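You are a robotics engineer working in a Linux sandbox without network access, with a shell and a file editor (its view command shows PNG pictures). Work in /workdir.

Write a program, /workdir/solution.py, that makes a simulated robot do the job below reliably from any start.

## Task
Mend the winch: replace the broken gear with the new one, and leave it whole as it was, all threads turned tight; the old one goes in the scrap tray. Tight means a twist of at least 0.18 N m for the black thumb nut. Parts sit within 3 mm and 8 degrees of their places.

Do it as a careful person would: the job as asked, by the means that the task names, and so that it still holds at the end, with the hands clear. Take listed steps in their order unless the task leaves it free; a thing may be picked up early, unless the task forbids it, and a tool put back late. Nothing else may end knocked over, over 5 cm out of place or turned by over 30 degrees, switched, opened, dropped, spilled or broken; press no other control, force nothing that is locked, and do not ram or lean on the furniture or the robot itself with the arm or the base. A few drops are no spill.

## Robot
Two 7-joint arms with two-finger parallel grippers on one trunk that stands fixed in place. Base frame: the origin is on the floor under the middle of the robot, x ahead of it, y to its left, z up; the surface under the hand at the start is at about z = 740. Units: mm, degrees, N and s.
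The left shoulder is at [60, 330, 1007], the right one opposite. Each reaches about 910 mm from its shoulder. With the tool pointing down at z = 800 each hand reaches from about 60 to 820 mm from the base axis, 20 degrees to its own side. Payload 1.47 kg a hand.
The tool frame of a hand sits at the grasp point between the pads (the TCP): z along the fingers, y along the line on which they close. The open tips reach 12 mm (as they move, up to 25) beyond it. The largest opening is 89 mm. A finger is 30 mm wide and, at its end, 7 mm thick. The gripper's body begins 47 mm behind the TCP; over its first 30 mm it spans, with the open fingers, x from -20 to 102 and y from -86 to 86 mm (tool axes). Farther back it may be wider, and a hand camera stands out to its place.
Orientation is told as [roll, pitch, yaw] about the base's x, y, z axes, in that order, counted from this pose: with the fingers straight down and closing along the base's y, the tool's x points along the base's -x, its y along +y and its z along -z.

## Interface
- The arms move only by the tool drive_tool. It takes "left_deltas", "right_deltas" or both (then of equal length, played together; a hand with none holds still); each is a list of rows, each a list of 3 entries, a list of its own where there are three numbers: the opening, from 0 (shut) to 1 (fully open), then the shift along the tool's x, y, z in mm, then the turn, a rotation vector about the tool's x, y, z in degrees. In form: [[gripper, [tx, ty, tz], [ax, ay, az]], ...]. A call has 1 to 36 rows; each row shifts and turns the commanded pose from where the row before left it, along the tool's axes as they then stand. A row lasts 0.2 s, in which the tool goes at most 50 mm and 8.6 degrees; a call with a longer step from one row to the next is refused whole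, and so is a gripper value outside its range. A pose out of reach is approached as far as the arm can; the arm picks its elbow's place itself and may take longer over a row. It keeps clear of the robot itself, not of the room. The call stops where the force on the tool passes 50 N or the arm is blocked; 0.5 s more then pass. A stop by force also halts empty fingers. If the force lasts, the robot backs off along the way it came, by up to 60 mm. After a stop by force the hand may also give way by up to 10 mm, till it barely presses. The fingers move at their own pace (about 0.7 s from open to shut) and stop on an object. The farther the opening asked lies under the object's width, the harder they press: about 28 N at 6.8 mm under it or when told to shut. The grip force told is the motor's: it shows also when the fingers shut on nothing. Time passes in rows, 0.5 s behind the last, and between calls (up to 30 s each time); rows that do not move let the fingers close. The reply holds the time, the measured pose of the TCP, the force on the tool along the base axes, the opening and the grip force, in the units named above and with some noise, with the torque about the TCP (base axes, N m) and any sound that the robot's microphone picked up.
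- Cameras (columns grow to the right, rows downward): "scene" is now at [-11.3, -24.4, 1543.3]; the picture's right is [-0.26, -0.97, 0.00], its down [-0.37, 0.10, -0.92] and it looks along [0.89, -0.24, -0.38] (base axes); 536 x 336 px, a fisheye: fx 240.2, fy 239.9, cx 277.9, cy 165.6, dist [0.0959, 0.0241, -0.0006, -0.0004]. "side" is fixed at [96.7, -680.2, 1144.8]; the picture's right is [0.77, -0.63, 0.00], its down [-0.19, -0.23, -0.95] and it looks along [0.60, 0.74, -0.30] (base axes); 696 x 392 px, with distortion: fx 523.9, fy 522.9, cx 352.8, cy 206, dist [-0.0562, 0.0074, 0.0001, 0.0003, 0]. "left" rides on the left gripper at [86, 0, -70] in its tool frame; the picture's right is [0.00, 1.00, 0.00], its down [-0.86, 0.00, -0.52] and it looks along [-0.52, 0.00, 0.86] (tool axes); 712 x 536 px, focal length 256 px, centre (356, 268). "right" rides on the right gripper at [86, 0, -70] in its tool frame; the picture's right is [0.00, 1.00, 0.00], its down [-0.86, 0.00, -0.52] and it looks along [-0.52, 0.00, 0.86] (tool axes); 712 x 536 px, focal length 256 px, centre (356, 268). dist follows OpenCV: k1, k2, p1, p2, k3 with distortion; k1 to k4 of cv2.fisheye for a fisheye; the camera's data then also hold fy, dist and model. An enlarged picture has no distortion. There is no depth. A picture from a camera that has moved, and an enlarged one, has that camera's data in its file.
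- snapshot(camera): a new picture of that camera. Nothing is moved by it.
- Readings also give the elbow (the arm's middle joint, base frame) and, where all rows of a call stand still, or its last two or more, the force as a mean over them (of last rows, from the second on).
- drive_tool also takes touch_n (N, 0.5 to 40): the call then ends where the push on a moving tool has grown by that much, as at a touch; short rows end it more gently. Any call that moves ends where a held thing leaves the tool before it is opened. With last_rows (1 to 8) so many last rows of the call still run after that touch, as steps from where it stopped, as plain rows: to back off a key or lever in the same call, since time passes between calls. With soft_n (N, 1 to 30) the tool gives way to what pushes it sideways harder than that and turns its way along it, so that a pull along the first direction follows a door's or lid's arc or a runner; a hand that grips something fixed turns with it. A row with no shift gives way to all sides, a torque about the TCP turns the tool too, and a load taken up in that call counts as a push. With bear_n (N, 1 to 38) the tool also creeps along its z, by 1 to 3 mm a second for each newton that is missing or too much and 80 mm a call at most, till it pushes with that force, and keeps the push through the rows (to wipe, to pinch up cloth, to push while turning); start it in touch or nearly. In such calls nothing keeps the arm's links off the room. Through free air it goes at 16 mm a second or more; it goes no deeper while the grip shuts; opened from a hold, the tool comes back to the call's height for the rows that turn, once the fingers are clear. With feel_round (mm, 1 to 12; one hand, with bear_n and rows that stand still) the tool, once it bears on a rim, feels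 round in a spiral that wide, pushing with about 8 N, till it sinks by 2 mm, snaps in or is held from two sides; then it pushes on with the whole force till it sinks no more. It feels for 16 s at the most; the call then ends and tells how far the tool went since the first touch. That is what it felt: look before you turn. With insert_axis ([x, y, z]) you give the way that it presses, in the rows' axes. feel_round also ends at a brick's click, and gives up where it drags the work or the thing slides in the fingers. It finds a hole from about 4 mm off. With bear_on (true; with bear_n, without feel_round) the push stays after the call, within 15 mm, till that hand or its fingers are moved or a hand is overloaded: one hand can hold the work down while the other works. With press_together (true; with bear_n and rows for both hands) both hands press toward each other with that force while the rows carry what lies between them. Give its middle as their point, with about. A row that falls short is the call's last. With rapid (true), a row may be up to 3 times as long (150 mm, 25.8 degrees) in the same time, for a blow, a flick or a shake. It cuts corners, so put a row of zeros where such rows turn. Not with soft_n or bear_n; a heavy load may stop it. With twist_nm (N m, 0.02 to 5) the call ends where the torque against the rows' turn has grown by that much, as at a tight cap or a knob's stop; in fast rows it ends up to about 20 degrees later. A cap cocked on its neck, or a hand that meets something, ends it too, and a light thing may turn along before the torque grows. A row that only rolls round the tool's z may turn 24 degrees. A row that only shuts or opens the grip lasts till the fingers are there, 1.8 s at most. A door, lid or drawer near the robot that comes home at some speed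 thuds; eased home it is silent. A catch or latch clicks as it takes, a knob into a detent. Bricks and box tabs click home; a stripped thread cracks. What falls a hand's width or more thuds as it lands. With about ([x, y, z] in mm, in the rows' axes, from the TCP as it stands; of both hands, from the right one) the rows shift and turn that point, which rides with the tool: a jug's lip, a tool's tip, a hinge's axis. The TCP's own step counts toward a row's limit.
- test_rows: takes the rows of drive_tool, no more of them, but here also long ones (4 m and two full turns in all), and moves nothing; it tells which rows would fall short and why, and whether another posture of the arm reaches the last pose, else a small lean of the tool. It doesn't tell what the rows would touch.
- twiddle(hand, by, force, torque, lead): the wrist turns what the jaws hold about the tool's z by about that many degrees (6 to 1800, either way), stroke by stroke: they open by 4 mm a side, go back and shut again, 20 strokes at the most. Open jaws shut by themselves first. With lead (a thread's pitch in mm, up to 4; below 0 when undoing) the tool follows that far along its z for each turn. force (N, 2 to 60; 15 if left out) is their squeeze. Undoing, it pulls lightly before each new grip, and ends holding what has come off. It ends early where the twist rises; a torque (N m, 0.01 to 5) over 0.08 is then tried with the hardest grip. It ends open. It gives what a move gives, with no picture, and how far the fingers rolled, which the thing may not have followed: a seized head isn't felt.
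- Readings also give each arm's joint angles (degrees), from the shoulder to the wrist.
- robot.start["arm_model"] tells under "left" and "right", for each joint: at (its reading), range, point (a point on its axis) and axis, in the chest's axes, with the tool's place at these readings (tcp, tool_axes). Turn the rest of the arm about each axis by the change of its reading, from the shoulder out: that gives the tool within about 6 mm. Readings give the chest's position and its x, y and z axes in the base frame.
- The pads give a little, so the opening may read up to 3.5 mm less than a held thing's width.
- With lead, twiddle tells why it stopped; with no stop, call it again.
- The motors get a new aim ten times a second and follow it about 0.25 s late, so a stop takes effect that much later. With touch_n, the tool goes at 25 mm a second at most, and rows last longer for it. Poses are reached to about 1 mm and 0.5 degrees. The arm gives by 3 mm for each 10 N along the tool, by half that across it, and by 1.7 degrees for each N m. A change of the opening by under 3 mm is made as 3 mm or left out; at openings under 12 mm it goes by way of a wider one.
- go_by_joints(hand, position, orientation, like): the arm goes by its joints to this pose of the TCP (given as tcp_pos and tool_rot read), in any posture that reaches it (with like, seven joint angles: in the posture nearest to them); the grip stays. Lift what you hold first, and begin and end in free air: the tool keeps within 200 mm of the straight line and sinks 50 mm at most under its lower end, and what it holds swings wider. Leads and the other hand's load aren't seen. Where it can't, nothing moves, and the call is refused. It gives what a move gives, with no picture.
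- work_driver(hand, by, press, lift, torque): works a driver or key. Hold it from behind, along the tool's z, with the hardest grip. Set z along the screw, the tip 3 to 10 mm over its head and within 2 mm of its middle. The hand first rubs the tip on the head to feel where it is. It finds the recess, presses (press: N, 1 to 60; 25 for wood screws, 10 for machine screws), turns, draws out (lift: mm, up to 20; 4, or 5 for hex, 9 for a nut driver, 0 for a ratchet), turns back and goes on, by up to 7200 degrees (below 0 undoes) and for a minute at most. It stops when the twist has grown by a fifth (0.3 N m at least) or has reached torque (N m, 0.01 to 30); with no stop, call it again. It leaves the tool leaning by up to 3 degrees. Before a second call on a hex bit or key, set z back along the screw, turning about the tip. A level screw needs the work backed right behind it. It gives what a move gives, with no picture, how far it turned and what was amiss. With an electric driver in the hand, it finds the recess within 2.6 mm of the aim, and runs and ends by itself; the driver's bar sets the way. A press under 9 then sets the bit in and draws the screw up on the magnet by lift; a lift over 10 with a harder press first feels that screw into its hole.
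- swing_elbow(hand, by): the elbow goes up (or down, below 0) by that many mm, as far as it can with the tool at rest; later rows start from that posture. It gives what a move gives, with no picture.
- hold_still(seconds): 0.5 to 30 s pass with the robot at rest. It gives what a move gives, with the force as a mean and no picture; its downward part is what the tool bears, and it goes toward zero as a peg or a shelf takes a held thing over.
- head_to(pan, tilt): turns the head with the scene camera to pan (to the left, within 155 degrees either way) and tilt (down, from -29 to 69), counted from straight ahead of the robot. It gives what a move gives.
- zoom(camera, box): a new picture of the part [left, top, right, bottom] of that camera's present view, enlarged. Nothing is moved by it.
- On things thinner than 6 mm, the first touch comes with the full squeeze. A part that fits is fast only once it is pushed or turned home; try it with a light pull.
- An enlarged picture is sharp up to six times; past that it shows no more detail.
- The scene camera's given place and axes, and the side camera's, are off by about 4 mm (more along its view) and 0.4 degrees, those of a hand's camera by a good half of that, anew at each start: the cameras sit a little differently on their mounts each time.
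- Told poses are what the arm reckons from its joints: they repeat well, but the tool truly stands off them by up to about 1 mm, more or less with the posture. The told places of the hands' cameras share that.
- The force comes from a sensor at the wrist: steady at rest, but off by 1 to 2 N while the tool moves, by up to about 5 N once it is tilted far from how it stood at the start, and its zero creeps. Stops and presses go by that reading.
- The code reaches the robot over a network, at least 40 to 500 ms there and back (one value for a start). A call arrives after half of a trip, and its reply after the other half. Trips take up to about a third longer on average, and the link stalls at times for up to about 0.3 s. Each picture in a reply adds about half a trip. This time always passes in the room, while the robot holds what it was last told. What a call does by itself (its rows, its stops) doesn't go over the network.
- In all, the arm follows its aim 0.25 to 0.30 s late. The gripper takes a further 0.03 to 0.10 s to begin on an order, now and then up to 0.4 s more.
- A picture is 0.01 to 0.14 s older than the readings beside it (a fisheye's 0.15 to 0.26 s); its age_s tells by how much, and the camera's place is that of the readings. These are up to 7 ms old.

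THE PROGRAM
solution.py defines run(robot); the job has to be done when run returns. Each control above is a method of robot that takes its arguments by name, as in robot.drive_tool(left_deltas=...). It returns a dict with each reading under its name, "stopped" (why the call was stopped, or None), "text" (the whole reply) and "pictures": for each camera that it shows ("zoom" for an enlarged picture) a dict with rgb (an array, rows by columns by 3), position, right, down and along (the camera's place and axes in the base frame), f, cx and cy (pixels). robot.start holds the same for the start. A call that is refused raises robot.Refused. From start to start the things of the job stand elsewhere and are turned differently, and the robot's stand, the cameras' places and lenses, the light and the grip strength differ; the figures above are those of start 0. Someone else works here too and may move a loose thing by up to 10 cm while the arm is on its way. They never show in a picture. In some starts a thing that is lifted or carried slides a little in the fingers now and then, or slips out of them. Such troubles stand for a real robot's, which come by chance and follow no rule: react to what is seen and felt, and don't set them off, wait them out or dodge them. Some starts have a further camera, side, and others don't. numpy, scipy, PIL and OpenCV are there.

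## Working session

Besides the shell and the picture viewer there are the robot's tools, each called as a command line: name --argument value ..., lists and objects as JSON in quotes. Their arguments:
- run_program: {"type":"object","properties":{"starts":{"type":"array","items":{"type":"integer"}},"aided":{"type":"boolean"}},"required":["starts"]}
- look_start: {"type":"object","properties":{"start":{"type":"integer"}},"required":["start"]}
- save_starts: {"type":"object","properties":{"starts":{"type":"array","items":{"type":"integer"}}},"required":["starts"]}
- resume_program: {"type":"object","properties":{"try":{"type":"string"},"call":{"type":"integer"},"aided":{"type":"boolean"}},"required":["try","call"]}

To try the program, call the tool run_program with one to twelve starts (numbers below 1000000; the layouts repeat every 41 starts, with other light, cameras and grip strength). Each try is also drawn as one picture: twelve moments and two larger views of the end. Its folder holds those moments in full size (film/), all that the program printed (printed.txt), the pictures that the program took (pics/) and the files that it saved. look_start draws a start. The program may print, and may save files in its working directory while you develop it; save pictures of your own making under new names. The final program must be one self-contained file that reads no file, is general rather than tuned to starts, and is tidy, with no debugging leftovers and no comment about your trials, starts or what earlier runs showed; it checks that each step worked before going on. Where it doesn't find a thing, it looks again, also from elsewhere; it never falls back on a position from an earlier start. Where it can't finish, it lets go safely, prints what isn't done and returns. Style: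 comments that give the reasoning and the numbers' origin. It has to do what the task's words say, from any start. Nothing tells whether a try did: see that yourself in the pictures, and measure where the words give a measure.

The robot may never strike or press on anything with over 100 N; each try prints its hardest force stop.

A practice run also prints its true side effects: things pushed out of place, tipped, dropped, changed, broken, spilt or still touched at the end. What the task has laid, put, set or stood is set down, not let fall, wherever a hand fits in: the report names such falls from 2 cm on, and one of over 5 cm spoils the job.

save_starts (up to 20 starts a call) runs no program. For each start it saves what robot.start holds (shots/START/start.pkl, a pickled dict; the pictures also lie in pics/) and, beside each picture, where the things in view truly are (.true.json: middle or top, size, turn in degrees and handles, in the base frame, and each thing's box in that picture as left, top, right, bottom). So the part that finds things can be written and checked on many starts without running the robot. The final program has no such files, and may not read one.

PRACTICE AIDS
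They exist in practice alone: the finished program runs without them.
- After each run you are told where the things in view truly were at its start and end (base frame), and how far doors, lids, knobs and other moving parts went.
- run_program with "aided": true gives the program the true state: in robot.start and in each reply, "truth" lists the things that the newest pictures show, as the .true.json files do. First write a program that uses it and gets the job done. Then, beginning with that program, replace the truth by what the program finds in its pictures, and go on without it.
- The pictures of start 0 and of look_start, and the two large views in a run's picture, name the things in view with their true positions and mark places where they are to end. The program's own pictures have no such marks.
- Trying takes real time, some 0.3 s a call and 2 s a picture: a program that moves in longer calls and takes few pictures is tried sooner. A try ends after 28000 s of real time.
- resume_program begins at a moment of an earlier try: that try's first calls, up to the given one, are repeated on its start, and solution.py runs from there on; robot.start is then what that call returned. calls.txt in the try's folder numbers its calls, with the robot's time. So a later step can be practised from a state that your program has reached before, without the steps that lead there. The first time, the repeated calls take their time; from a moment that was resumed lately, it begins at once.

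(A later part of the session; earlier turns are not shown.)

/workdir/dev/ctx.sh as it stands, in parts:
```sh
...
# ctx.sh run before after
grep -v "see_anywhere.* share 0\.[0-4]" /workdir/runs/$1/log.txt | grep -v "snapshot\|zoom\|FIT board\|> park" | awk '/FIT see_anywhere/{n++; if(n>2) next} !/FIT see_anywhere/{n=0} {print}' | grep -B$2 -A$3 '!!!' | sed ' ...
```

run_program --starts '[25,28,29,41,42,43,44,45,46,47,48,49]' --aided true

```text
start 25: the program ran to its end; ended at 1013 s after 587 calls; force stops 0; side effects: none; picture: runs/017_start25/film.png
truly, at the start (base frame, mm): motor pinion middle [646.0, 41.0, 784.0], turned -90.0 degrees; winch drum middle [646.0, -55.0, 784.0], turned -90.0 degrees; new gear middle [506.0, 135.0, 751.0], turned -120.0 degrees; red bridge plate middle [646.0, -13.0, 799.0], turned -90.0 degrees; black thumb nut middle [646.0, 0.0, 808.0], turned -90.0 degrees; broken gear middle [648.0, 0.0, 784.0], turned -90.0 degrees; scrap top [626.0, -290.0, 744.0], turned -90.0 degrees; scrap tray middle [626.0, -290.0, 755.0], turned -90.0 degrees
truly, at the end (base frame, mm): motor pinion middle [646.0, 41.0, 784.0], turned -90.0 degrees; winch drum middle [646.0, -55.0, 784.0], turned -90.0 degrees; new gear middle [646.0, 0.0, 784.0], turned 108.0 degrees; red bridge plate middle [646.0, -12.0, 799.0], turned -90.0 degrees; black thumb nut middle [646.0, 0.0, 808.0], turned -92.0 degrees; broken gear middle [597.0, -291.0, 768.0], turned 169.0 degrees; scrap top [626.0, -290.0, 744.0], turned -90.0 degrees; scrap tray middle [626.0, -290.0, 755.0], turned -90.0 degrees
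Done: find the winch, the new gear and the scrap tray.
Trying again: dropped on purpose.
Trying again: dropped on purpose.
Trying again: dropped on purpose.
Done: take the thumb nut off.
Trying again: dropped on purpose.
Trying again: the fingers closed to 0 mm, not to 28.
Trying again: dropped on purpose.
Trying again: dropped on purpose.
Done: take the bridge plate off.
Trying again: dropped on purpose.
Trying again: dropped on purpose.
Done: put the broken gear in the scrap tray.
Trying again: dropped on purpose.
Trying again: dropped on purpose.
Done: fit the new gear.
Done: put the bridge plate back.
Done: put the thumb nut back.
Done: turn the thumb nut tight.
Done: take the hands clear.
robot time 1013.5

start 28: the program ran to its end; ended at 1016 s after 588 calls; force stops 0; side effects: none; picture: runs/017_start28/film.png
truly, at the start (base frame, mm): motor pinion middle [596.0, -9.0, 784.0], turned -90.0 degrees; winch drum middle [596.0, -105.0, 784.0], turned -90.0 degrees; new gear middle [464.0, -8.0, 751.0], turned 116.0 degrees; red bridge plate middle [596.0, -63.0, 799.0], turned -90.0 degrees; black thumb nut middle [596.0, -50.0, 808.0], turned -90.0 degrees; broken gear middle [598.0, -50.0, 784.0], turned -90.0 degrees; scrap top [576.0, -340.0, 744.0], turned -90.0 degrees; scrap tray middle [576.0, -340.0, 755.0], turned -90.0 degrees
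truly, at the end (base frame, mm): motor pinion middle [596.0, -9.0, 784.0], turned -85.0 degrees; winch drum middle [596.0, -106.0, 784.0], turned -88.0 degrees; new gear middle [596.0, -50.0, 784.0], turned 178.0 degrees; red bridge plate middle [596.0, -62.0, 799.0], turned -90.0 degrees; black thumb nut middle [596.0, -50.0, 808.0], turned -121.0 degrees; broken gear middle [577.0, -343.0, 755.0], turned -140.0 degrees; scrap top [576.0, -340.0, 744.0], turned -90.0 degrees; scrap tray middle [576.0, -340.0, 755.0], turned -90.0 degrees
Done: find the winch, the new gear and the scrap tray.
Trying again: dropped on purpose.
Trying again: dropped on purpose.
Trying again: dropped on purpose.
Done: take the thumb nut off.
Trying again: dropped on purpose.
Trying again: dropped on purpose.
Trying again: the fingers met something on their way to the bridge plate.
Trying again: dropped on purpose.
Done: take the bridge plate off.
Trying again: dropped on purpose.
Trying again: dropped on purpose.
Done: put the broken gear in the scrap tray.
Trying again: the new gear isn't where it was.
Trying again: dropped on purpose.
Trying again: the new gear has left the fingers.
Trying again: dropped on purpose.
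Done: fit the new gear.
Done: put the bridge plate back.
Done: put the thumb nut back.
Done: turn the thumb nut tight.
Done: take the hands clear.
robot time 1015.8

start 29: the program ran to its end; ended at 897 s after 516 calls; force stops 0; side effects: none; picture: runs/017_start29/film.png
truly, at the start (base frame, mm): motor pinion middle [646.0, 41.0, 784.0], turned -90.0 degrees; winch drum middle [646.0, -55.0, 784.0], turned -90.0 degrees; new gear middle [538.0, 189.0, 751.0], turned -96.0 degrees; red bridge plate middle [646.0, -13.0, 799.0], turned -90.0 degrees; black thumb nut middle [646.0, 0.0, 808.0], turned -90.0 degrees; broken gear middle [648.0, 0.0, 784.0], turned -90.0 degrees; scrap top [626.0, -290.0, 744.0], turned -90.0 degrees; scrap tray middle [626.0, -290.0, 755.0], turned -90.0 degrees
truly, at the end (base frame, mm): motor pinion middle [646.0, 41.0, 784.0], turned -90.0 degrees; winch drum middle [646.0, -56.0, 784.0], turned -91.0 degrees; new gear middle [646.0, 0.0, 784.0], turned -54.0 degrees; red bridge plate middle [646.0, -12.0, 799.0], turned -90.0 degrees; black thumb nut middle [646.0, 0.0, 808.0], turned 128.0 degrees; broken gear middle [626.0, -292.0, 755.0], turned 79.0 degrees; scrap top [626.0, -290.0, 744.0], turned -90.0 degrees; scrap tray middle [626.0, -290.0, 755.0], turned -90.0 degrees
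Done: find the winch, the new gear and the scrap tray.
Trying again: dropped on purpose.
Trying again: dropped on purpose.
Trying again: dropped on purpose.
Done: take the thumb nut off.
Trying again: dropped on purpose.
Trying again: dropped on purpose.
Trying again: dropped on purpose.
Done: take the bridge plate off.
Trying again: dropped on purpose.
Trying again: dropped on purpose.
Done: put the broken gear in the scrap tray.
Trying again: dropped on purpose.
Trying again: dropped on purpose.
Done: fit the new gear.
Done: put the bridge plate back.
Done: put the thumb nut back.
Done: turn the thumb nut tight.
Done: take the hands clear.
robot time 896.8

start 41: the program ran to its end; ended at 1256 s after 610 calls; force stops 0; side effects: none; picture: runs/017_start41/film.png
truly, at the start (base frame, mm): motor pinion middle [646.0, 41.0, 784.0], turned -90.0 degrees; winch drum middle [646.0, -55.0, 784.0], turned -90.0 degrees; new gear middle [663.0, 308.0, 751.0], turned 4.0 degrees; red bridge plate middle [646.0, -13.0, 799.0], turned -90.0 degrees; black thumb nut middle [646.0, 0.0, 808.0], turned -90.0 degrees; broken gear middle [648.0, 0.0, 784.0], turned -90.0 degrees; scrap top [626.0, -290.0, 744.0], turned -90.0 degrees; scrap tray middle [626.0, -290.0, 755.0], turned -90.0 degrees
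truly, at the end (base frame, mm): motor pinion middle [646.0, 41.0, 784.0], turned -90.0 degrees; winch drum middle [646.0, -55.0, 784.0], turned -89.0 degrees; new gear middle [646.0, 1.0, 784.0], turned -72.0 degrees; red bridge plate middle [646.0, -13.0, 799.0], turned -90.0 degrees; black thumb nut middle [646.0, 0.0, 808.0], turned 105.0 degrees; broken gear middle [625.0, -291.0, 755.0], turned 91.0 degrees; scrap top [626.0, -290.0, 744.0], turned -90.0 degrees; scrap tray middle [626.0, -290.0, 755.0], turned -90.0 degrees
Done: find the winch, the new gear and the scrap tray.
Trying again: dropped on purpose.
Trying again: dropped on purpose.
Trying again: dropped on purpose.
Done: take the thumb nut off.
Trying again: dropped on purpose.
Trying again: dropped on purpose.
Trying again: dropped on purpose.
Done: take the bridge plate off.
Trying again: dropped on purpose.
Trying again: the fingers closed to 50 mm, not to 55.
Trying again: dropped on purpose.
Done: put the broken gear in the scrap tray.
Trying again: dropped on purpose.
Trying again: dropped on purpose.
Done: fit the new gear.
Done: put the bridge plate back.
Done: put the thumb nut back.
Done: turn the thumb nut tight.
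Done: take the hands clear.
robot time 1255.9

start 42: the program ran to its end; ended at 1631 s after 1056 calls; force stops 6, the hardest at 68 N; side effects: none; picture: runs/017_start42/film.png
truly, at the start (base frame, mm): motor pinion middle [596.0, 40.0, 784.0], turned -90.0 degrees; winch drum middle [596.0, -55.0, 784.0], turned -90.0 degrees; new gear middle [689.0, 180.0, 751.0], turned -29.0 degrees; red bridge plate middle [596.0, -13.0, 799.0], turned -90.0 degrees; black thumb nut middle [596.0, 0.0, 808.0], turned -90.0 degrees; broken gear middle [598.0, 0.0, 784.0], turned -90.0 degrees; scrap top [576.0, -290.0, 744.0], turned -90.0 degrees; scrap tray middle [576.0, -290.0, 755.0], turned -90.0 degrees
truly, at the end (base frame, mm): motor pinion middle [596.0, 41.0, 784.0], turned -93.0 degrees; winch drum middle [596.0, -56.0, 784.0], turned -91.0 degrees; new gear middle [689.0, 180.0, 751.0], turned -29.0 degrees; red bridge plate middle [418.0, 67.0, 743.0], turned -90.0 degrees; black thumb nut middle [416.0, -150.0, 746.0], turned 157.0 degrees; broken gear middle [574.0, -289.0, 755.0], turned 86.0 degrees; scrap top [576.0, -290.0, 744.0], turned -90.0 degrees; scrap tray middle [576.0, -290.0, 755.0], turned -90.0 degrees

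Trying again: dropped on purpose.
Trying again: dropped on purpose.
Trying again: the broken gear has left the fingers.
Trying again: the right arm was stopped: stopped in row 21 (left hand): the force on the tool passed its limit at 56 N (the readings are from after the stop) (hand on the other arm); the commanded pose is now the measured one.
Trying again: the broken gear isn't between the fingers.
Trying again: the broken gear isn't between the fingers.
Trying again: the broken gear isn't between the fingers.
Trying again: the broken gear isn't between the fingers.
Trying again: the broken gear isn't between the fingers.
Trying again: the broken gear isn't between the fingers.
Trying again: the broken gear isn't between the fingers.
Trying again: the broken gear isn't between the fingers.
Trying again: the broken gear isn't between the fingers.
Trying again: the broken gear isn't between the fingers.
Trying again: the right arm was stopped: stopped in row 19 (left hand): the force on the tool passed its limit at 52 N (the readings are from after the stop) (hand on the other arm); the commanded pose is now the measured one.
Trying again: the broken gear isn't between the fingers.
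Trying again: the broken gear isn't between the fingers.
Trying again: the broken gear isn't between the fingers.
Trying again: the right arm was stopped: stopped in row 20 (left hand): the force on the tool passed its limit at 52 N (the readings are from after the stop) (hand on the other arm); the commanded pose is now the measured one.
Trying again: the right arm was stopped: stopped in row 21 (right hand): the force on the tool passed its limit at 68 N (the readings are from after the stop) (hand on the other arm); the commanded pose is now the measured one.
Trying again: the right arm was stopped: stopped in row 22 (left hand): the force on the tool passed its limit at 59 N (the readings are from after the stop) (hand on the other arm); the commanded pose is now the measured one.
Trying again: the right arm was stopped: stopped in row 24 (left hand): the force on the tool passed its limit at 57 N (the readings are from after the stop) (hand on the other arm); the commanded pose is now the measured one.
Done: put the broken gear in the scrap tray.
Trying again: the new gear isn't where it was.
Giving up: the new gear wasn't found. Not done: fit the new gear; put the bridge plate back; put the thumb nut back; turn the thumb nut tight; take the hands clear.
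robot time 1631.1

start 43: the program ran to its end; ended at 1279 s after 791 calls; force stops 0; side effects: none; picture: runs/017_start43/film.png
truly, at the start (base frame, mm): motor pinion middle [596.0, 141.0, 784.0], turned -90.0 degrees; winch drum middle [596.0, 45.0, 784.0], turned -90.0 degrees; new gear middle [482.0, 117.0, 751.0], turned -44.0 degrees; red bridge plate middle [596.0, 87.0, 799.0], turned -90.0 degrees; black thumb nut middle [596.0, 100.0, 808.0], turned -90.0 degrees; broken gear middle [598.0, 100.0, 784.0], turned -90.0 degrees; scrap top [576.0, -190.0, 744.0], turned -90.0 degrees; scrap tray middle [576.0, -190.0, 755.0], turned -90.0 degrees
truly, at the end (base frame, mm): motor pinion middle [596.0, 141.0, 784.0], turned -75.0 degrees; winch drum middle [596.0, 45.0, 784.0], turned -78.0 degrees; new gear middle [469.0, 118.0, 751.0], turned -43.0 degrees; red bridge plate middle [543.0, 79.0, 755.0], turned -96.0 degrees; black thumb nut middle [560.0, -331.0, 746.0], turned -158.0 degrees; broken gear middle [598.0, 100.0, 784.0], turned -103.0 degrees; scrap top [576.0, -190.0, 744.0], turned -90.0 degrees; scrap tray middle [576.0, -190.0, 755.0], turned -90.0 degrees
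dge plate.
Trying again: the fingers met something on their way to the bridge plate.
Trying again: the fingers met something on their way to the bridge plate.
Trying again: the fingers met something on their way to the bridge plate.
Trying again: the fingers met something on their way to the bridge plate.
Trying again: the fingers met something on their way to the bridge plate.
Trying again: the fingers met something on their way to the bridge plate.
Trying again: the fingers met something on their way to the bridge plate.
Trying again: the fingers met something on their way to the bridge plate.
Trying again: the fingers met something on their way to the bridge plate.
Trying again: the fingers met something on their way to the bridge plate.
Trying again: the fingers met something on their way to the bridge plate.
Trying again: the fingers met something on their way to the bridge plate.
Trying again: the fingers met something on their way to the bridge plate.
Trying again: the fingers met something on their way to the bridge plate.
Trying again: the fingers met something on their way to the bridge plate.
Trying again: the fingers met something on their way to the bridge plate.
Trying again: the fingers met something on their way to the bridge plate.
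Trying again: the fingers met something on their way to the bridge plate.
Trying again: the fingers met something on their way to the bridge plate.
Trying again: the fingers met something on their way to the bridge plate.
Trying again: the fingers met something on their way to the bridge plate.
Trying again: the fingers met something on their way to the bridge plate.
Trying again: the fingers met something on their way to the bridge plate.
Trying again: the fingers met something on their way to the bridge plate.
Trying again: the fingers met something on their way to the bridge plate.
Trying again: the fingers met something on their way to the bridge plate.
Trying again: the fingers met something on their way to the bridge plate.
Trying again: the fingers met something on their way to the bridge plate.
Trying again: the fingers met something on their way to the bridge plate.
Trying again: the fingers met something on their way to the bridge plate.
Giving up: 40 attempts with the bridge plate have failed. Not done: take the bridge plate off; put the broken gear in the scrap tray; fit the new gear; put the bridge plate back; put the thumb nut back; turn the thumb nut tight; take the hands clear.
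robot time 1279.1

start 44: the program ran to its end; ended at 1133 s after 648 calls; force stops 0; side effects: none; picture: runs/017_start44/film.png
truly, at the start (base frame, mm): motor pinion middle [596.0, -9.0, 784.0], turned -90.0 degrees; winch drum middle [596.0, -105.0, 784.0], turned -90.0 degrees; new gear middle [448.0, -25.0, 751.0], turned -134.0 degrees; red bridge plate middle [596.0, -63.0, 799.0], turned -90.0 degrees; black thumb nut middle [596.0, -50.0, 808.0], turned -90.0 degrees; broken gear middle [598.0, -50.0, 784.0], turned -90.0 degrees; scrap top [576.0, -340.0, 744.0], turned -90.0 degrees; scrap tray middle [576.0, -340.0, 755.0], turned -90.0 degrees
truly, at the end (base frame, mm): motor pinion middle [596.0, -9.0, 784.0], turned -91.0 degrees; winch drum middle [596.0, -105.0, 784.0], turned -90.0 degrees; new gear middle [596.0, -50.0, 784.0], turned 145.0 degrees; red bridge plate middle [597.0, -62.0, 799.0], turned -90.0 degrees; black thumb nut middle [596.0, -50.0, 808.0], turned -81.0 degrees; broken gear middle [578.0, -342.0, 755.0], turned -116.0 degrees; scrap top [576.0, -340.0, 744.0], turned -90.0 degrees; scrap tray middle [576.0, -340.0, 755.0], turned -90.0 degrees
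Done: find the winch, the new gear and the scrap tray.
Trying again: dropped on purpose.
Trying again: dropped on purpose.
Trying again: the thumb nut isn't where it was.
Trying again: dropped on purpose.
Done: take the thumb nut off.
Trying again: dropped on purpose.
Trying again: dropped on purpose.
Trying again: dropped on purpose.
Done: take the bridge plate off.
Trying again: dropped on purpose.
Trying again: the broken gear isn't where it was.
Trying again: the broken gear isn't where it was.
Trying again: the broken gear isn't where it was.
Trying again: dropped on purpose.
Done: put the broken gear in the scrap tray.
Trying again: dropped on purpose.
Done: fit the new gear.
Done: put the bridge plate back.
Done: put the thumb nut back.
Done: turn the thumb nut tight.
Done: take the hands clear.
robot time 1132.6

start 45: the program ran to its end; ended at 1298 s after 710 calls; force stops 0; side effects: none; picture: runs/017_start45/film.png
truly, at the start (base frame, mm): motor pinion middle [646.0, 41.0, 784.0], turned -90.0 degrees; winch drum middle [646.0, -55.0, 784.0], turned -90.0 degrees; new gear middle [626.0, 308.0, 751.0], turned -71.0 degrees; red bridge plate middle [646.0, -13.0, 799.0], turned -90.0 degrees; black thumb nut middle [646.0, 0.0, 808.0], turned -90.0 degrees; broken gear middle [648.0, 0.0, 784.0], turned -90.0 degrees; scrap top [626.0, -290.0, 744.0], turned -90.0 degrees; scrap tray middle [626.0, -290.0, 755.0], turned -90.0 degrees
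truly, at the end (base frame, mm): motor pinion middle [646.0, 41.0, 784.0], turned -90.0 degrees; winch drum middle [646.0, -55.0, 784.0], turned -90.0 degrees; new gear middle [646.0, 0.0, 784.0], turned 145.0 degrees; red bridge plate middle [646.0, -12.0, 799.0], turned -90.0 degrees; black thumb nut middle [646.0, 0.0, 808.0], turned -166.0 degrees; broken gear middle [625.0, -290.0, 755.0], turned 142.0 degrees; scrap top [626.0, -290.0, 744.0], turned -90.0 degrees; scrap tray middle [626.0, -290.0, 755.0], turned -90.0 degrees
Done: find the winch, the new gear and the scrap tray.
Trying again: dropped on purpose.
Trying again: dropped on purpose.
Trying again: dropped on purpose.
Done: take the thumb nut off.
Trying again: dropped on purpose.
Trying again: dropped on purpose.
Trying again: dropped on purpose.
Done: take the bridge plate off.
Trying again: dropped on purpose.
Trying again: dropped on purpose.
Done: put the broken gear in the scrap tray.
Trying again: the new gear isn't where it was.
Trying again: dropped on purpose.
Trying again: dropped on purpose.
Done: fit the new gear.
Done: put the bridge plate back.
Done: put the thumb nut back.
Done: turn the thumb nut tight.
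Done: take the hands clear.
robot time 1297.9

start 46: the program ran to its end; ended at 950 s after 366 calls; force stops 0; side effects: none; picture: runs/017_start46/film.png
truly, at the start (base frame, mm): motor pinion middle [696.0, 91.0, 784.0], turned -90.0 degrees; winch drum middle [696.0, -5.0, 784.0], turned -90.0 degrees; new gear middle [652.0, 246.0, 751.0], turned -11.0 degrees; red bridge plate middle [696.0, 37.0, 799.0], turned -90.0 degrees; black thumb nut middle [696.0, 50.0, 808.0], turned -90.0 degrees; broken gear middle [698.0, 50.0, 784.0], turned -90.0 degrees; scrap top [676.0, -240.0, 744.0], turned -90.0 degrees; scrap tray middle [676.0, -240.0, 755.0], turned -90.0 degrees
truly, at the end (base frame, mm): motor pinion middle [696.0, 91.0, 784.0], turned -90.0 degrees; winch drum middle [696.0, -5.0, 784.0], turned -90.0 degrees; new gear middle [652.0, 246.0, 751.0], turned -11.0 degrees; red bridge plate middle [696.0, 37.0, 799.0], turned -90.0 degrees; black thumb nut middle [669.0, 31.0, 758.0], turned 70.0 degrees; broken gear middle [699.0, 50.0, 784.0], turned -90.0 degrees; scrap top [676.0, -240.0, 744.0], turned -90.0 degrees; scrap tray middle [676.0, -240.0, 755.0], turned -90.0 degrees
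Done: find the winch, the new gear and the scrap tray.
Trying again: dropped on purpose.
Trying again: no hand can get at the thumb nut.
Trying again: no hand can get at the thumb nut.
Trying again: no hand can get at the thumb nut.
Trying again: no hand can get at the thumb nut.
Trying again: no hand can get at the thumb nut.
Trying again: no hand can get at the thumb nut.
Trying again: no hand can get at the thumb nut.
Trying again: no hand can get at the thumb nut.
Trying again: no hand can get at the thumb nut.
Trying again: no hand can get at the thumb nut.
Trying again: no hand can get at the thumb nut.
Trying again: no hand can get at the thumb nut.
Trying again: no hand can get at the thumb nut.
Trying again: no hand can get at the thumb nut.
Trying again: no hand can get at the thumb nut.
Trying again: no hand can get at the thumb nut.
Trying again: no hand can get at the thumb nut.
Trying again: no hand can get at the thumb nut.
Trying again: no hand can get at the thumb nut.
Trying again: no hand can get at the thumb nut.
Trying again: no hand can get at the thumb nut.
Trying again: no hand can get at the thumb nut.
Trying again: no hand can get at the thumb nut.
Trying again: no hand can get at the thumb nut.
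Trying again: no hand can get at the thumb nut.
Trying again: no hand can get at the thumb nut.
Trying again: no hand can get at the thumb nut.
Trying again: no hand can get at the thumb nut.
Trying again: no hand can get at the thumb nut.
Trying again: no hand can get at the thumb nut.
Trying again: no hand can get at the thumb nut.
Trying again: no hand can get at the thumb nut.
Trying again: no hand can get at the thumb nut.
Trying again: no hand can get at the thumb nut.
Trying again: no hand can get at the thumb nut.
Trying again: no hand can get at the thumb nut.
Trying again: no hand can get at the thumb nut.
Trying again: no hand can get at the thumb nut.
Trying again: no hand can get at the thumb nut.
Giving up: 40 attempts with the thumb nut have failed. Not done: take the thumb nut off; take the bridge plate off; put the broken gear in the scrap tray; fit the new gear; put the bridge plate back; put the thumb nut back; turn the thumb nut tight; take the hands clear.
robot time 949.7

start 47: the program ran to its end; ended at 1102 s after 584 calls; force stops 0; side effects: none; picture: runs/017_start47/film.png
truly, at the start (base frame, mm): motor pinion middle [646.0, 40.0, 784.0], turned -90.0 degrees; winch drum middle [646.0, -55.0, 784.0], turned -90.0 degrees; new gear middle [475.0, 156.0, 751.0], turned -152.0 degrees; red bridge plate middle [646.0, -13.0, 799.0], turned -90.0 degrees; black thumb nut middle [646.0, 0.0, 808.0], turned -90.0 degrees; broken gear middle [648.0, 0.0, 784.0], turned -90.0 degrees; scrap top [626.0, -290.0, 744.0], turned -90.0 degrees
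truly, at the end (base frame, mm): motor pinion middle [646.0, 41.0, 784.0], turned -92.0 degrees; winch drum middle [646.0, -56.0, 784.0], turned -91.0 degrees; new gear middle [646.0, 0.0, 784.0], turned -179.0 degrees; red bridge plate middle [646.0, -13.0, 799.0], turned -90.0 degrees; black thumb nut middle [646.0, 0.0, 808.0], turned -92.0 degrees; broken gear middle [625.0, -291.0, 755.0], turned 71.0 degrees; scrap top [626.0, -290.0, 744.0], turned -90.0 degrees; scrap tray middle [626.0, -290.0, 755.0], turned -90.0 degrees
Done: find the winch, the new gear and the scrap tray.
Trying again: dropped on purpose.
Trying again: dropped on purpose.
Trying again: dropped on purpose.
Done: take the thumb nut off.
Trying again: dropped on purpose.
Trying again: the fingers closed to 0 mm, not to 28.
Trying again: the fingers closed to 0 mm, not to 28.
Trying again: dropped on purpose.
Trying again: dropped on purpose.
Done: take the bridge plate off.
Trying again: dropped on purpose.
Trying again: dropped on purpose.
Done: put the broken gear in the scrap tray.
Trying again: dropped on purpose.
Trying again: dropped on purpose.
Done: fit the new gear.
Done: put the bridge plate back.
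Done: put the thumb nut back.
Done: turn the thumb nut tight.
Done: take the hands clear.
robot time 1101.9

start 48: the program ran to its end; ended at 1992 s after 1027 calls; force stops 0; side effects: none; picture: runs/017_start48/film.png
truly, at the start (base frame, mm): motor pinion middle [646.0, -9.0, 784.0], turned -90.0 degrees; winch drum middle [646.0, -105.0, 784.0], turned -90.0 degrees; new gear middle [494.0, 227.0, 751.0], turned 100.0 degrees; red bridge plate middle [646.0, -63.0, 799.0], turned -90.0 degrees; black thumb nut middle [646.0, -50.0, 808.0], turned -90.0 degrees; broken gear middle [648.0, -50.0, 784.0], turned -90.0 degrees; scrap top [626.0, -340.0, 744.0], turned -90.0 degrees; scrap tray middle [626.0, -340.0, 755.0], turned -90.0 degrees
truly, at the end (base frame, mm): motor pinion middle [646.0, -9.0, 784.0], turned -88.0 degrees; winch drum middle [646.0, -105.0, 784.0], turned -90.0 degrees; new gear middle [494.0, 227.0, 751.0], turned 100.0 degrees; red bridge plate middle [521.0, -90.0, 754.0], turned -90.0 degrees; black thumb nut middle [507.0, 72.0, 746.0], turned -52.0 degrees; broken gear middle [649.0, -50.0, 784.0], turned -93.0 degrees; scrap top [626.0, -340.0, 744.0], turned -90.0 degrees; scrap tray middle [626.0, -340.0, 755.0], turned -90.0 degrees
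Done: find the winch, the new gear and the scrap tray.
Trying again: dropped on purpose.
Trying again: dropped on purpose.
Trying again: dropped on purpose.
Done: take the thumb nut off.
Trying again: dropped on purpose.
Trying again: the bridge plate isn't where it was.
Trying again: the bridge plate isn't where it was.
Trying again: the bridge plate isn't where it was.
Trying again: the bridge plate isn't where it was.
Trying again: the bridge plate isn't where it was.
Trying again: the bridge plate isn't where it was.
Trying again: the bridge plate isn't where it was.
Trying again: the bridge plate isn't where it was.
Trying again: the bridge plate isn't where it was.
Trying again: the bridge plate isn't where it was.
Trying again: the bridge plate isn't where it was.
Trying again: the bridge plate isn't where it was.
Trying again: the bridge plate isn't where it was.
Trying again: the bridge plate isn't where it was.
Trying again: the bridge plate isn't where it was.
Trying again: the bridge plate isn't where it was.
Trying again: the bridge plate isn't where it was.
Trying again: the bridge plate isn't where it was.
Trying again: the bridge plate isn't where it was.
Trying again: the bridge plate isn't where it was.
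Trying again: the bridge plate isn't where it was.
Trying again: the bridge plate isn't where it was.
Trying again: the bridge plate isn't where it was.
Trying again: the bridge plate isn't where it was.
Trying again: the bridge plate isn't where it was.
Trying again: the bridge plate isn't where it was.
Trying again: the bridge plate isn't where it was.
Trying again: the bridge plate isn't where it was.
Trying again: the bridge plate isn't where it was.
Trying again: the bridge plate isn't where it was.
Trying again: the bridge plate isn't where it was.
Trying again: the bridge plate isn't where it was.
Trying again: the bridge plate isn't where it was.
Trying again: the bridge plate isn't where it was.
Trying again: the bridge plate isn't where it was.
Trying again: the bridge plate isn't where it was.
Trying again: the bridge plate isn't where it was.
Trying again: the bridge plate isn't where it was.
Giving up: 40 attempts with the bridge plate have failed. Not done: take the bridge plate off; put the broken gear in the scrap tray; fit the new gear; put the bridge plate back; put the thumb nut back; turn the thumb nut tight; take the hands clear.
robot time 1992.1

start 49: the program ran to its end; ended at 1364 s after 634 calls; force stops 0; side effects: none; picture: runs/017_start49/film.png
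truly, at the start (base frame, mm): motor pinion middle [596.0, 91.0, 784.0], turned -90.0 degrees; winch drum middle [596.0, -5.0, 784.0], turned -90.0 degrees; new gear middle [400.0, 338.0, 751.0], turned -65.0 degrees; red bridge plate middle [596.0, 37.0, 799.0], turned -90.0 degrees; black thumb nut middle [596.0, 50.0, 808.0], turned -90.0 degrees; broken gear middle [598.0, 50.0, 784.0], turned -90.0 degrees; scrap top [576.0, -240.0, 744.0], turned -90.0 degrees; scrap tray middle [576.0, -240.0, 755.0], turned -90.0 degrees
truly, at the end (base frame, mm): motor pinion middle [596.0, 91.0, 784.0], turned -90.0 degrees; winch drum middle [596.0, -6.0, 784.0], turned -89.0 degrees; new gear middle [596.0, 50.0, 784.0], turned -37.0 degrees; red bridge plate middle [597.0, 37.0, 799.0], turned -90.0 degrees; black thumb nut middle [596.0, 50.0, 808.0], turned 132.0 degrees; broken gear middle [549.0, -242.0, 767.0], turned -97.0 degrees; scrap top [576.0, -240.0, 744.0], turned -90.0 degrees; scrap tray middle [576.0, -240.0, 755.0], turned -90.0 degrees
Done: find the winch, the new gear and the scrap tray.
Trying again: dropped on purpose.
Trying again: dropped on purpose.
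Trying again: dropped on purpose.
Done: take the thumb nut off.
Trying again: dropped on purpose.
Trying again: dropped on purpose.
Trying again: dropped on purpose.
Done: take the bridge plate off.
Trying again: dropped on purpose.
Trying again: dropped on purpose.
Done: put the broken gear in the scrap tray.
Trying again: dropped on purpose.
Trying again: dropped on purpose.
Trying again: the fingers closed to 0 mm, not to 20.
Done: fit the new gear.
Done: put the bridge plate back.
Trying again: the thumb nut isn't where it was.
Trying again: the thumb nut can't be made out in the fingers.
Done: put the thumb nut back.
Done: turn the thumb nut tight.
Done: take the hands clear.
robot time 1363.5
```

```bash
cd /workdir && grep -n 'DROP\|FOUND\|!!!\|> drag\|< plan' runs/017_start42/log.txt | sed 's/; the commanded.*//' | cut -c1-210 | sed -n 18,62p
```

```text
701: 287.0 > drag bridge plate
703: 287.0 < plan_drag ['left', '[505.42 -12.17 770.47] yaw -177.5 tilt 180.0', array([-40. ,  -0.1,   0. ])] cpu 0.1
743: 308.6 FOUND red bridge plate [-129.16  -13.17    3.04] abs [467.17 -12.68 743.  ] tilt 0 TRUE [467.0, -13.0, 743.0] yaw -85.0 tilt 0 z [740.0, 746.0]
746: 308.6 < plan ['left', '[467.17 -12.68 765.67] yaw -85.1 tilt 180.0'] cpu 0.2
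764: 324.3 !!! set_down Mishap('the bridge plate has left the fingers')
797: 335.5 FOUND red bridge plate [-144.12  -10.6     3.04] abs [452.21 -10.16 743.  ] tilt 0 TRUE [452.0, -11.0, 743.0] yaw -94.0 tilt 0 z [740.0, 746.0]
800: 335.5 < plan ['left', '[452.21 -10.16 765.67] yaw -93.4 tilt 180.0'] cpu 0.2
820: 354.4 DROP bridge plate at [-19.17 -12.75  88.54]
823: 356.4 !!! set_down Mishap('dropped on purpose')
858: 367.4 FOUND red bridge plate [-94.32  -9.33   2.7 ] abs [501.7   -8.78 743.  ] tilt 0 TRUE [501.0, -9.0, 743.0] yaw -87.0 tilt 0 z [740.0, 746.0]
862: 367.4 > drag bridge plate
864: 367.4 < plan_drag ['left', '[501.7   -8.78 770.47] yaw -177.5 tilt 180.0', array([-40.  ,  -0.11,   0.  ])] cpu 0.1
904: 390.3 FOUND red bridge plate [-132.58  -11.15    2.99] abs [463.77 -10.54 743.  ] tilt 0 TRUE [463.0, -11.0, 743.0] yaw -87.0 tilt 0 z [740.0, 746.0]
907: 390.3 < plan ['left', '[463.77 -10.54 765.67] yaw -86.7 tilt 180.0'] cpu 0.2
927: 408.9 DROP bridge plate at [-28.76 -12.72  88.49]
930: 410.9 !!! set_down Mishap('dropped on purpose')
963: 421.9 FOUND red bridge plate [-88.24  -8.12  12.6 ] abs [507.89  -7.65 752.79] tilt 9 TRUE [508.0, -8.0, 752.0] yaw -109.0 tilt 169 z [740.0, 765.0]
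966: 421.9 < plan ['left', '[504.4   -7.98 775.19] yaw -109.1 tilt 171.1'] cpu 0.2
1009: 454.9 < plan ['right', '[596.48   1.16 807.53] yaw 90.2 tilt 180.0'] cpu 1.1
1031: 480.0 DROP broken gear at [-66.91   0.3   96.85]
1034: 482.0 !!! set_down Mishap('dropped on purpose')
1067: 493.1 FOUND broken gear [-68.75   0.54  23.  ] abs [527.65   0.44 763.  ] tilt 0 TRUE [530.0, 1.0, 763.0] yaw -87.0 tilt 0 z [752.0, 774.0]
1086: 502.4 FOUND scrap tray [ -21.47 -291.29   29.5 ] abs [ 576.27 -291.17  769.5 ] tilt 0 TRUE [576.0, -290.0, 755.0] yaw -90.0 tilt 0 z [740.0, 770.0]
1089: 502.4 < plan ['right', '[527.65   0.44 786.69] yaw 171.7 tilt 180.0'] cpu 1.0
1111: 523.2 DROP broken gear at [-73.63   0.48  96.78]
1114: 525.2 !!! set_down Mishap('dropped on purpose')
1147: 534.6 FOUND broken gear [-117.85    0.49   11.33] abs [478.76   0.35 751.  ] tilt 180 TRUE [477.0, 2.0, 751.0] yaw -132.0 tilt 180 z [740.0, 762.0]
1167: 544.9 FOUND scrap tray [ -21.54 -291.31   29.83] abs [ 576.45 -290.98  769.5 ] tilt 0 TRUE [576.0, -290.0, 755.0] yaw -90.0 tilt 0 z [740.0, 770.0]
1171: 544.9 < plan ['right', '[468.22  -7.96 765.28] yaw 38.3 tilt 118.0'] cpu 2.1
1224: 590.2 FOUND broken gear [-101.06 -124.13   11.33] abs [ 496.14 -124.18  751.  ] tilt 180 TRUE [494.0, -122.0, 751.0] yaw -146.0 tilt 180 z [740.0, 762.0]
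1228: 590.2 < plan ['left', '[ 496.14 -124.18  773.34] yaw 178.8 tilt 180.0'] cpu 1.6
1251: 623.4 !!! set_down Mishap('the broken gear has left the fingers')
1283: 636.9 FOUND broken gear [-103.06  215.22   11.33] abs [492.52 215.15 751.  ] tilt 180 TRUE [493.0, 212.0, 751.0] yaw 2.0 tilt 180 z [740.0, 762.0]
1303: 649.5 FOUND scrap tray [ -21.75 -291.52   29.83] abs [ 576.25 -291.2   769.5 ] tilt 0 TRUE [576.0, -290.0, 755.0] yaw -90.0 tilt 0 z [740.0, 770.0]
1307: 649.5 < plan ['left', '[492.52 215.15 773.34] yaw -149.9 tilt 180.0'] cpu 1.6
1367: 699.6 FOUND broken gear [-36.6  329.54  11.33] abs [558.44 329.78 751.  ] tilt 180 TRUE [560.0, 331.0, 751.0] yaw 154.0 tilt 180 z [740.0, 762.0]
1371: 699.6 < plan ['left', '[545.03 329.79 765.28] yaw -0.0 tilt 118.0'] cpu 1.7
1434: 747.9 FOUND broken gear [-37.85 284.14  15.03] abs [557.4  284.38 754.7 ] tilt 141 TRUE [559.0, 286.0, 754.0] yaw 145.0 tilt 142 z [723.0, 784.0]
1438: 747.9 < plan ['left', '[548.53 285.26 767.39] yaw -5.7 tilt 118.0'] cpu 0.4
1500: 797.3 FOUND broken gear [-32.35 287.87  11.33] abs [562.89 288.13 751.  ] tilt 0 TRUE [563.0, 289.0, 751.0] yaw 22.0 tilt 0 z [740.0, 762.0]
1503: 797.3 < plan ['right', '[553.37 284.33 778.62] yaw -158.2 tilt 156.0'] cpu 0.5
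1511: 810.3 !!! approach Mishap('the right arm was stopped: stopped in row 21 (left hand): the force on the tool passed its limit at 56 N (the readings are from after the stop) (hand on the other arm)
1547: 826.8 FOUND broken gear [-32.11 287.59  11.33] abs [563.12 287.85 751.  ] tilt 0 TRUE [563.0, 289.0, 751.0] yaw 22.0 tilt 0 z [740.0, 762.0]
1564: 836.1 FOUND scrap tray [ -21.54 -291.63   29.83] abs [ 576.45 -291.3   769.5 ] tilt 0 TRUE [576.0, -290.0, 755.0] yaw -90.0 tilt 0 z [740.0, 770.0]
1567: 836.1 < plan ['right', '[559.56 278.25 778.62] yaw 69.6 tilt 156.0'] cpu 0.5
```

View /workdir/runs/017_start42/film.png

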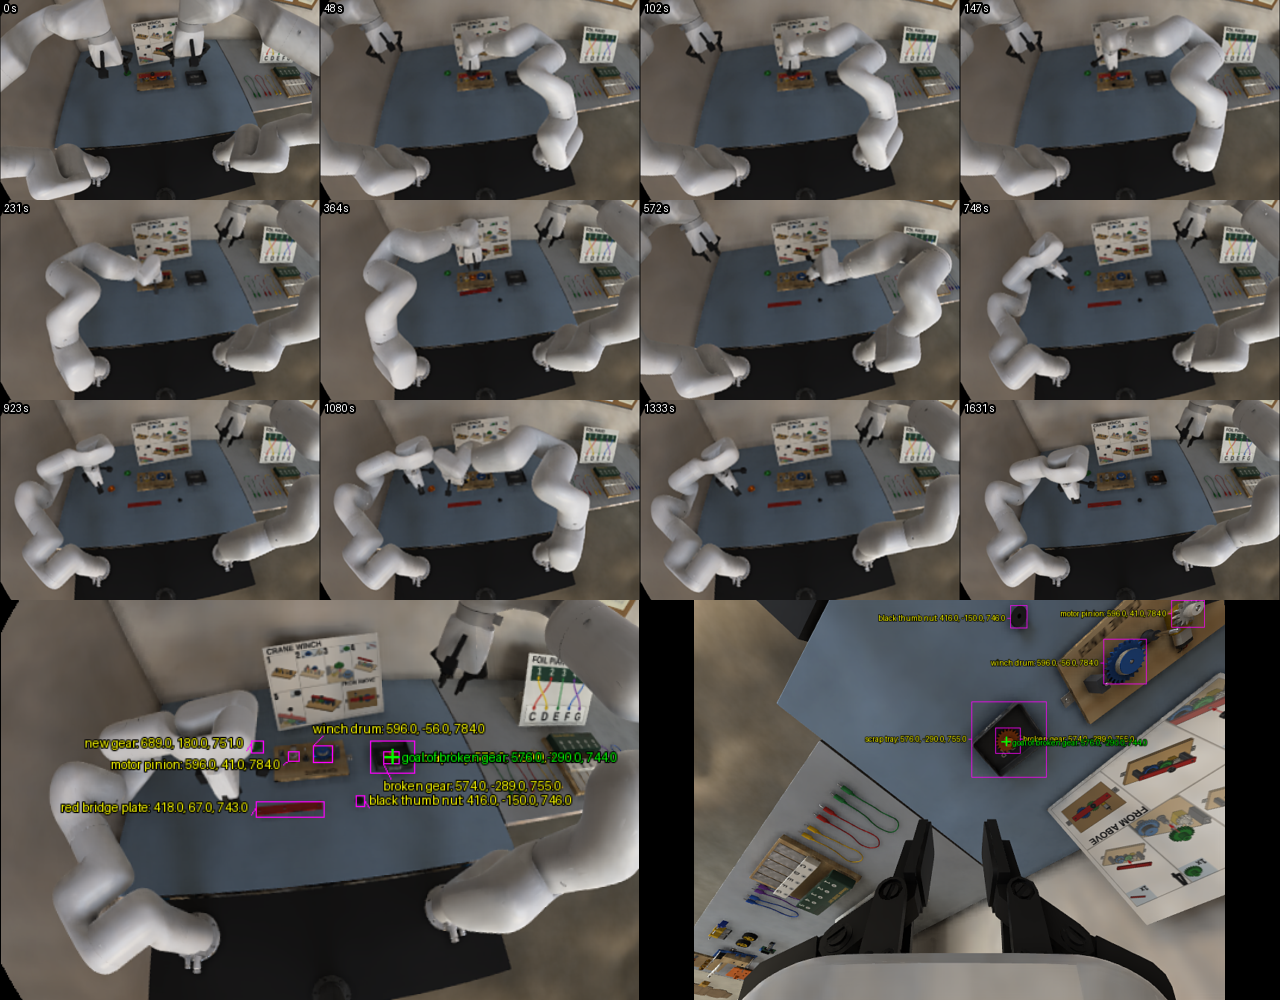

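```bash
cd /workdir && awk '$1>699 && $1<812' runs/017_start42/log.txt | grep '#[0-9]* [lr] \|> park\|> move\|> search' | sed 's/ Tz \S*//; s/ F \[[^]]*\]//' | cut -c1-250; echo;  awk '$1>545 && $1<591' runs/017_start42/log.txt | grep '#[0-9]* [lr] \|< lower\|> release' | sed 's/ Tz \S*//; s/ F \[[^]]*\]//' | cut -c1-200
```

```text
 699.6    #393 l drive 10  [561.0, 329.8, 900.6] [-0.2, -0.3, 110.0] w 67.3 q7 -62.7 el [163, 365, 1284] 
 699.6 > move broken gear tray
 704.9    #395 l drive 1  [561.0, 329.8, 900.6] [-0.2, -0.3, 110.0] w 67.3 q7 -62.8 el [163, 365, 1284] 
 704.9 > park right
 707.6    #396 l drive 10  [545.2, 329.2, 899.8] [0.2, 0.0, 179.7] w 67.3 q7 4.9 el [149, 357, 1290] 
 707.6 > park right
 710.1    #397 l drive 9  [545.2, 330.1, 844.1] [0.3, 62.1, -179.9] w 67.3 q7 -21.1 el [242, 417, 1226] 
 711.2    #398 l swing 0 {'by': 200} [545.3, 329.9, 844.2] [0.3, 62.1, -180.0] w 67.3 q7 -16.5 el [243, 399, 1231] 
 713.1    #401 l drive 3  [545.2, 329.5, 790.6] [0.3, 62.1, -179.9] w 67.3 q7 -28.5 el [285, 449, 1162] 
 715.6    #402 l drive 9 {'touch_n': 8.0} [545.1, 329.6, 765.4] [0.3, 62.1, -180.0] w 67.3 q7 -29.9 el [298, 455, 1134] 
 717.5    #405 l drive 3 {'touch_n': 8.0} [546.1, 329.4, 764.3] [0.3, 62.1, -180.0] w 67.3 q7 -30.0 el [299, 455, 1133] 
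 719.1    #406 l drive 1  [545.9, 329.0, 764.5] [-0.5, 62.2, 179.7] w 54.4 q7 -30.3 el [300, 453, 1133] 
 722.4    #407 l drive 13 {'touch_n': 12} [545.7, 328.8, 806.5] [-0.5, 62.2, 179.7] w 54.4 q7 -28.5 el [275, 445, 1178] 
 722.4 > park right
 723.9    #408 l swing 0 {'by': 200} [546.0, 328.9, 807.0] [-0.5, 62.0, 179.7] w 54.4 q7 -6.0 el [281, 353, 1205] 
 727.9    #409 l drive 7  [557.4, 286.6, 815.6] [-0.3, 22.9, 175.1] w 54.4 q7 -114.0 el [253, 438, 1207] 
 729.2    #410 l swing 0 {'by': 200} [557.8, 286.4, 815.1] [-0.3, 23.0, 175.1] w 54.4 q7 -130.1 el [237, 375, 1242] 
 732.9    #411 l drive 11 {'touch_n': 4} [557.1, 285.3, 784.0] [-0.3, 23.0, 175.1] w 54.4 q7 -119.3 el [249, 371, 1234] 
 734.8    #412 l drive 8 {'touch_n': 4} [556.8, 285.5, 773.5] [-0.3, 23.0, 175.1] w 54.4 q7 -114.2 el [253, 373, 1229] ['stopped in row 6 (left hand): TOUCH; the commanded pose now li']
 735.9    #413 l drive 1  [556.8, 285.4, 773.5] [-0.3, 23.0, 175.1] w 67.3 q7 -114.2 el [253, 373, 1229] 
 738.4    #414 l drive 9 {'touch_n': 20} [557.2, 285.6, 798.5] [-0.3, 23.0, 175.1] w 67.3 q7 -120.1 el [245, 385, 1233] 
 739.7    #415 l drive 3  [557.6, 285.7, 853.6] [-0.3, 23.0, 175.1] w 67.3 q7 -131.0 el [228, 398, 1243] 
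 739.7 > search broken gear [556.67 286.55 853.5 ]
 739.7 > park right
 741.1    #416 l swing 0 {'by': 200} [557.5, 285.5, 853.9] [-0.3, 23.1, 175.1] w 67.3 q7 -153.4 el [218, 350, 1258] 
 743.6    #417 l drive 22  [555.6, 284.9, 869.0] [-0.4, 15.5, 129.4] w 67.3 q7 -175.6 el [308, 495, 1010] 
 744.7    #418 l swing 0 {'by': 200} [555.4, 284.4, 868.8] [-0.5, 15.5, 129.3] w 67.3 q7 -175.5 el [304, 500, 1028] 
 744.7 > park right
 745.9    #420 l swing 0 {'by': 200} [555.4, 284.3, 868.8] [-0.5, 15.5, 129.3] w 67.3 q7 -175.5 el [304, 500, 1028] 
 746.9    #421 l drive 7  [555.5, 284.2, 868.8] [-0.4, 15.5, 129.3] w 67.3 q7 -175.5 el [307, 495, 1011] 
 747.9    #422 l swing 0 {'by': 200} [555.5, 284.4, 868.9] [-0.5, 15.4, 129.3] w 67.3 q7 -175.5 el [304, 499, 1027] 
 747.9 > move broken gear tray
 751.6    #424 l drive 1  [555.5, 284.3, 868.9] [-0.5, 15.5, 129.3] w 67.3 q7 -175.5 el [304, 499, 1027] 
 751.6 > park right
 752.6    #425 l swing 0 {'by': 200} [555.5, 284.3, 868.9] [-0.5, 15.5, 129.3] w 67.3 q7 -175.5 el [304, 499, 1027] 
 755.1    #426 l drive 9  [548.0, 285.3, 900.5] [-0.2, -0.3, 174.5] w 67.3 q7 -139.6 el [313, 428, 1129] 
 757.0    #427 l swing 0 {'by': 200} [548.2, 284.5, 900.5] [-0.2, -0.2, 174.4] w 67.3 q7 -170.2 el [284, 337, 1203] 
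 757.0 > park right
 760.6    #428 l drive 9  [548.0, 284.5, 848.2] [0.2, 61.9, 174.5] w 67.3 q7 -55.7 el [248, 516, 1144] 
 762.3    #429 l swing 0 {'by': 200} [548.1, 285.0, 847.6] [0.1, 61.9, 174.4] w 67.3 q7 -12.7 el [244, 366, 1238] 
 764.1    #432 l drive 3  [548.9, 285.9, 792.7] [0.0, 61.9, 174.4] w 67.3 q7 -23.0 el [293, 406, 1175] 
 766.8    #433 l drive 9 {'touch_n': 8.0} [549.4, 285.6, 767.5] [0.0, 61.8, 174.3] w 67.3 q7 -33.8 el [305, 446, 1131] 
 768.6    #436 l drive 3 {'touch_n': 8.0} [548.3, 285.8, 766.4] [-1.1, 62.4, 172.9] w 67.3 q7 -34.2 el [306, 446, 1128] 
 770.5    #437 l drive 1  [548.3, 285.8, 766.4] [-1.1, 62.3, 172.8] w 54.4 q7 -34.2 el [306, 446, 1128] 
 773.8    #438 l drive 13 {'touch_n': 12} [548.3, 285.3, 808.9] [-1.1, 62.3, 172.9] w 54.4 q7 -33.2 el [280, 444, 1172] 
 773.8 > park right
 775.1    #439 l swing 0 {'by': 200} [548.3, 285.3, 808.5] [-1.1, 62.3, 172.9] w 54.4 q7 -17.0 el [283, 380, 1198] 
 779.1    #440 l drive 12  [567.2, 285.0, 818.8] [-0.1, -15.1, 174.5] w 54.4 q7 -166.5 el [355, 317, 1044] 
 781.8    #441 l drive 10 {'touch_n': 4} [558.4, 286.5, 807.1] [-0.2, -17.5, 174.8] w 54.4 q7 -165.8 el [356, 319, 1038] 
 785.2    #442 l drive 16 {'touch_n': 4} [558.9, 286.2, 780.7] [-0.2, -17.5, 174.8] w 54.4 q7 -165.6 el [357, 318, 1023] ['stopped in row 14 (left hand): TOUCH; the commanded pose now l']
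 786.8    #443 l drive 9 {'touch_n': 4} [558.8, 286.3, 780.7] [-0.2, -17.5, 174.9] w 54.4 q7 -165.5 el [357, 319, 1024] ['stopped in row 4 (left hand): TOUCH; the commanded pose now li']
 787.9    #444 l drive 1  [558.8, 286.3, 780.7] [-0.2, -17.5, 174.8] w 67.3 q7 -165.5 el [357, 319, 1024] 
 790.4    #445 l drive 9 {'touch_n': 20} [558.8, 286.2, 805.7] [-0.2, -17.5, 174.9] w 67.3 q7 -165.1 el [356, 319, 1035] 
 791.5    #446 l drive 3  [557.1, 287.0, 832.8] [-0.2, -17.0, 174.9] w 67.3 q7 -167.2 el [353, 321, 1059] 
 791.5 > search broken gear [557.1 287.  832.8]
 791.5 > park right
 793.2    #447 l drive 21  [553.0, 286.6, 846.5] [-0.3, -12.9, 145.3] w 67.3 q7 -175.4 el [344, 371, 1085] 
 794.2    #448 l swing 0 {'by': 200} [553.0, 286.5, 846.3] [-0.3, -12.9, 145.4] w 67.3 q7 -175.4 el [345, 371, 1084] 
 794.2 > park right
 795.4    #450 l swing 0 {'by': 200} [553.0, 286.5, 846.3] [-0.3, -12.9, 145.4] w 67.3 q7 -175.4 el [345, 371, 1084] 
 796.3    #451 l drive 8  [551.7, 286.1, 849.6] [-0.4, -11.8, 142.9] w 67.3 q7 -175.5 el [342, 380, 1086] 
 797.3    #452 l swing 0 {'by': 200} [551.8, 286.0, 849.5] [-0.4, -11.8, 142.9] w 67.3 q7 -175.5 el [343, 380, 1086] 
 797.3 > move broken gear tray
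 801.5    #454 r drive 1  [479.6, -349.7, 1128.5] [0.1, -0.1, -43.0] w 32.4 q7 -127.4 el [64, -401, 1296] 
 801.5 > park left
 803.2    #455 l drive 19  [479.8, 296.6, 896.6] [-0.7, -9.6, 125.9] w 67.3 q7 -175.1 el [302, 455, 1126] 
 804.4    #456 r swing 0 {'by': 200} [479.7, -349.6, 1128.4] [0.1, -0.1, -43.0] w 32.4 q7 -131.9 el [61, -375, 1301] 
 810.3    #457 r drive 25  [497.1, 223.4, 878.8] [2.4, -23.9, 17.4] w 32.4 q7 -118.2 el [232, -180, 1198] ['stopped in row 21 (left hand): the force on the tool passed its limit at 56 N (the readings are from after the']
 811.4    #458 r drive 1  [496.9, 223.6, 878.3] [2.4, -23.9, 17.5] w 32.4 q7 -118.1 el [232, -180, 1198] 

 549.2    #320 r drive 1  [575.6, -290.7, 899.8] [0.1, -0.2, -105.7] w 67.7 q7 -76.6 el [174, -286, 1278] 
 552.7    #321 r drive 14  [469.1, -6.4, 900.7] [-0.1, 0.3, -142.1] w 67.7 q7 -2.5 el [145, -245, 1279] 
 555.2    #322 r drive 9  [469.3, -7.1, 845.7] [-0.3, 61.8, -142.2] w 67.7 q7 -10.5 el [233, -245, 1234] 
 557.1    #325 r drive 3  [469.0, -6.0, 790.0] [-0.3, 62.4, -142.1] w 67.7 q7 -12.3 el [276, -223, 1182] 
 559.6    #326 r drive 9 {'touch_n': 8.0} [469.9, -6.2, 764.8] [-0.3, 62.3, -142.1] w 67.7 q7 -12.8 el [290, -216, 1157] 
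 561.5    #329 r drive 3 {'touch_n': 8.0} [468.5, -6.3, 765.6] [0.4, 62.0, -141.4] w 67.7 q7 -13.1 el [288, -215, 1160] 
 563.3    #330 r drive 1  [468.5, -6.3, 765.6] [0.4, 62.0, -141.4] w 51.8 q7 -13.1 el [288, -215, 1160] 
 568.8    #331 r drive 24 {'touch_n': 12} [468.7, -5.7, 850.3] [0.4, 62.0, -141.4] w 51.8 q7 -10.6 el [229, -245, 1237] 
 572.5    #332 r drive 11  [510.5, -118.5, 859.1] [0.0, 22.9, -155.2] w 51.8 q7 -9.9 el [117, -278, 1294] 
 577.2    #333 r drive 21 {'touch_n': 4} [510.2, -118.8, 785.9] [0.0, 23.0, -155.2] w 51.5 q7 -34.9 el [165, -239, 1270] ['stopped in row 20 (right hand): TOUCH; the commanded pose now ']
 577.2 > release right [ 519.43 -115.77  763.25] yaw 153.7 tilt 141.0
 578.3    #334 r drive 1  [510.1, -118.8, 785.9] [0.0, 23.0, -155.2] w 67.7 q7 -34.9 el [165, -239, 1270] 
 580.8    #335 r drive 9 {'touch_n': 20} [510.3, -118.8, 810.8] [0.0, 23.0, -155.2] w 67.7 q7 -27.1 el [145, -246, 1280] 
 582.1    #336 r drive 3  [510.0, -118.9, 865.8] [0.0, 23.0, -155.2] w 67.7 q7 -6.8 el [115, -286, 1296] 
 587.2    #337 r drive 22  [509.8, -118.6, 900.1] [0.4, 0.0, -15.0] w 67.7 q7 -144.5 el [140, -268, 1287] 
 590.2    #339 r drive 10  [511.9, -119.7, 899.9] [-0.2, -0.1, -85.3] w 67.7 q7 -75.9 el [139, -259, 1285] 
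```

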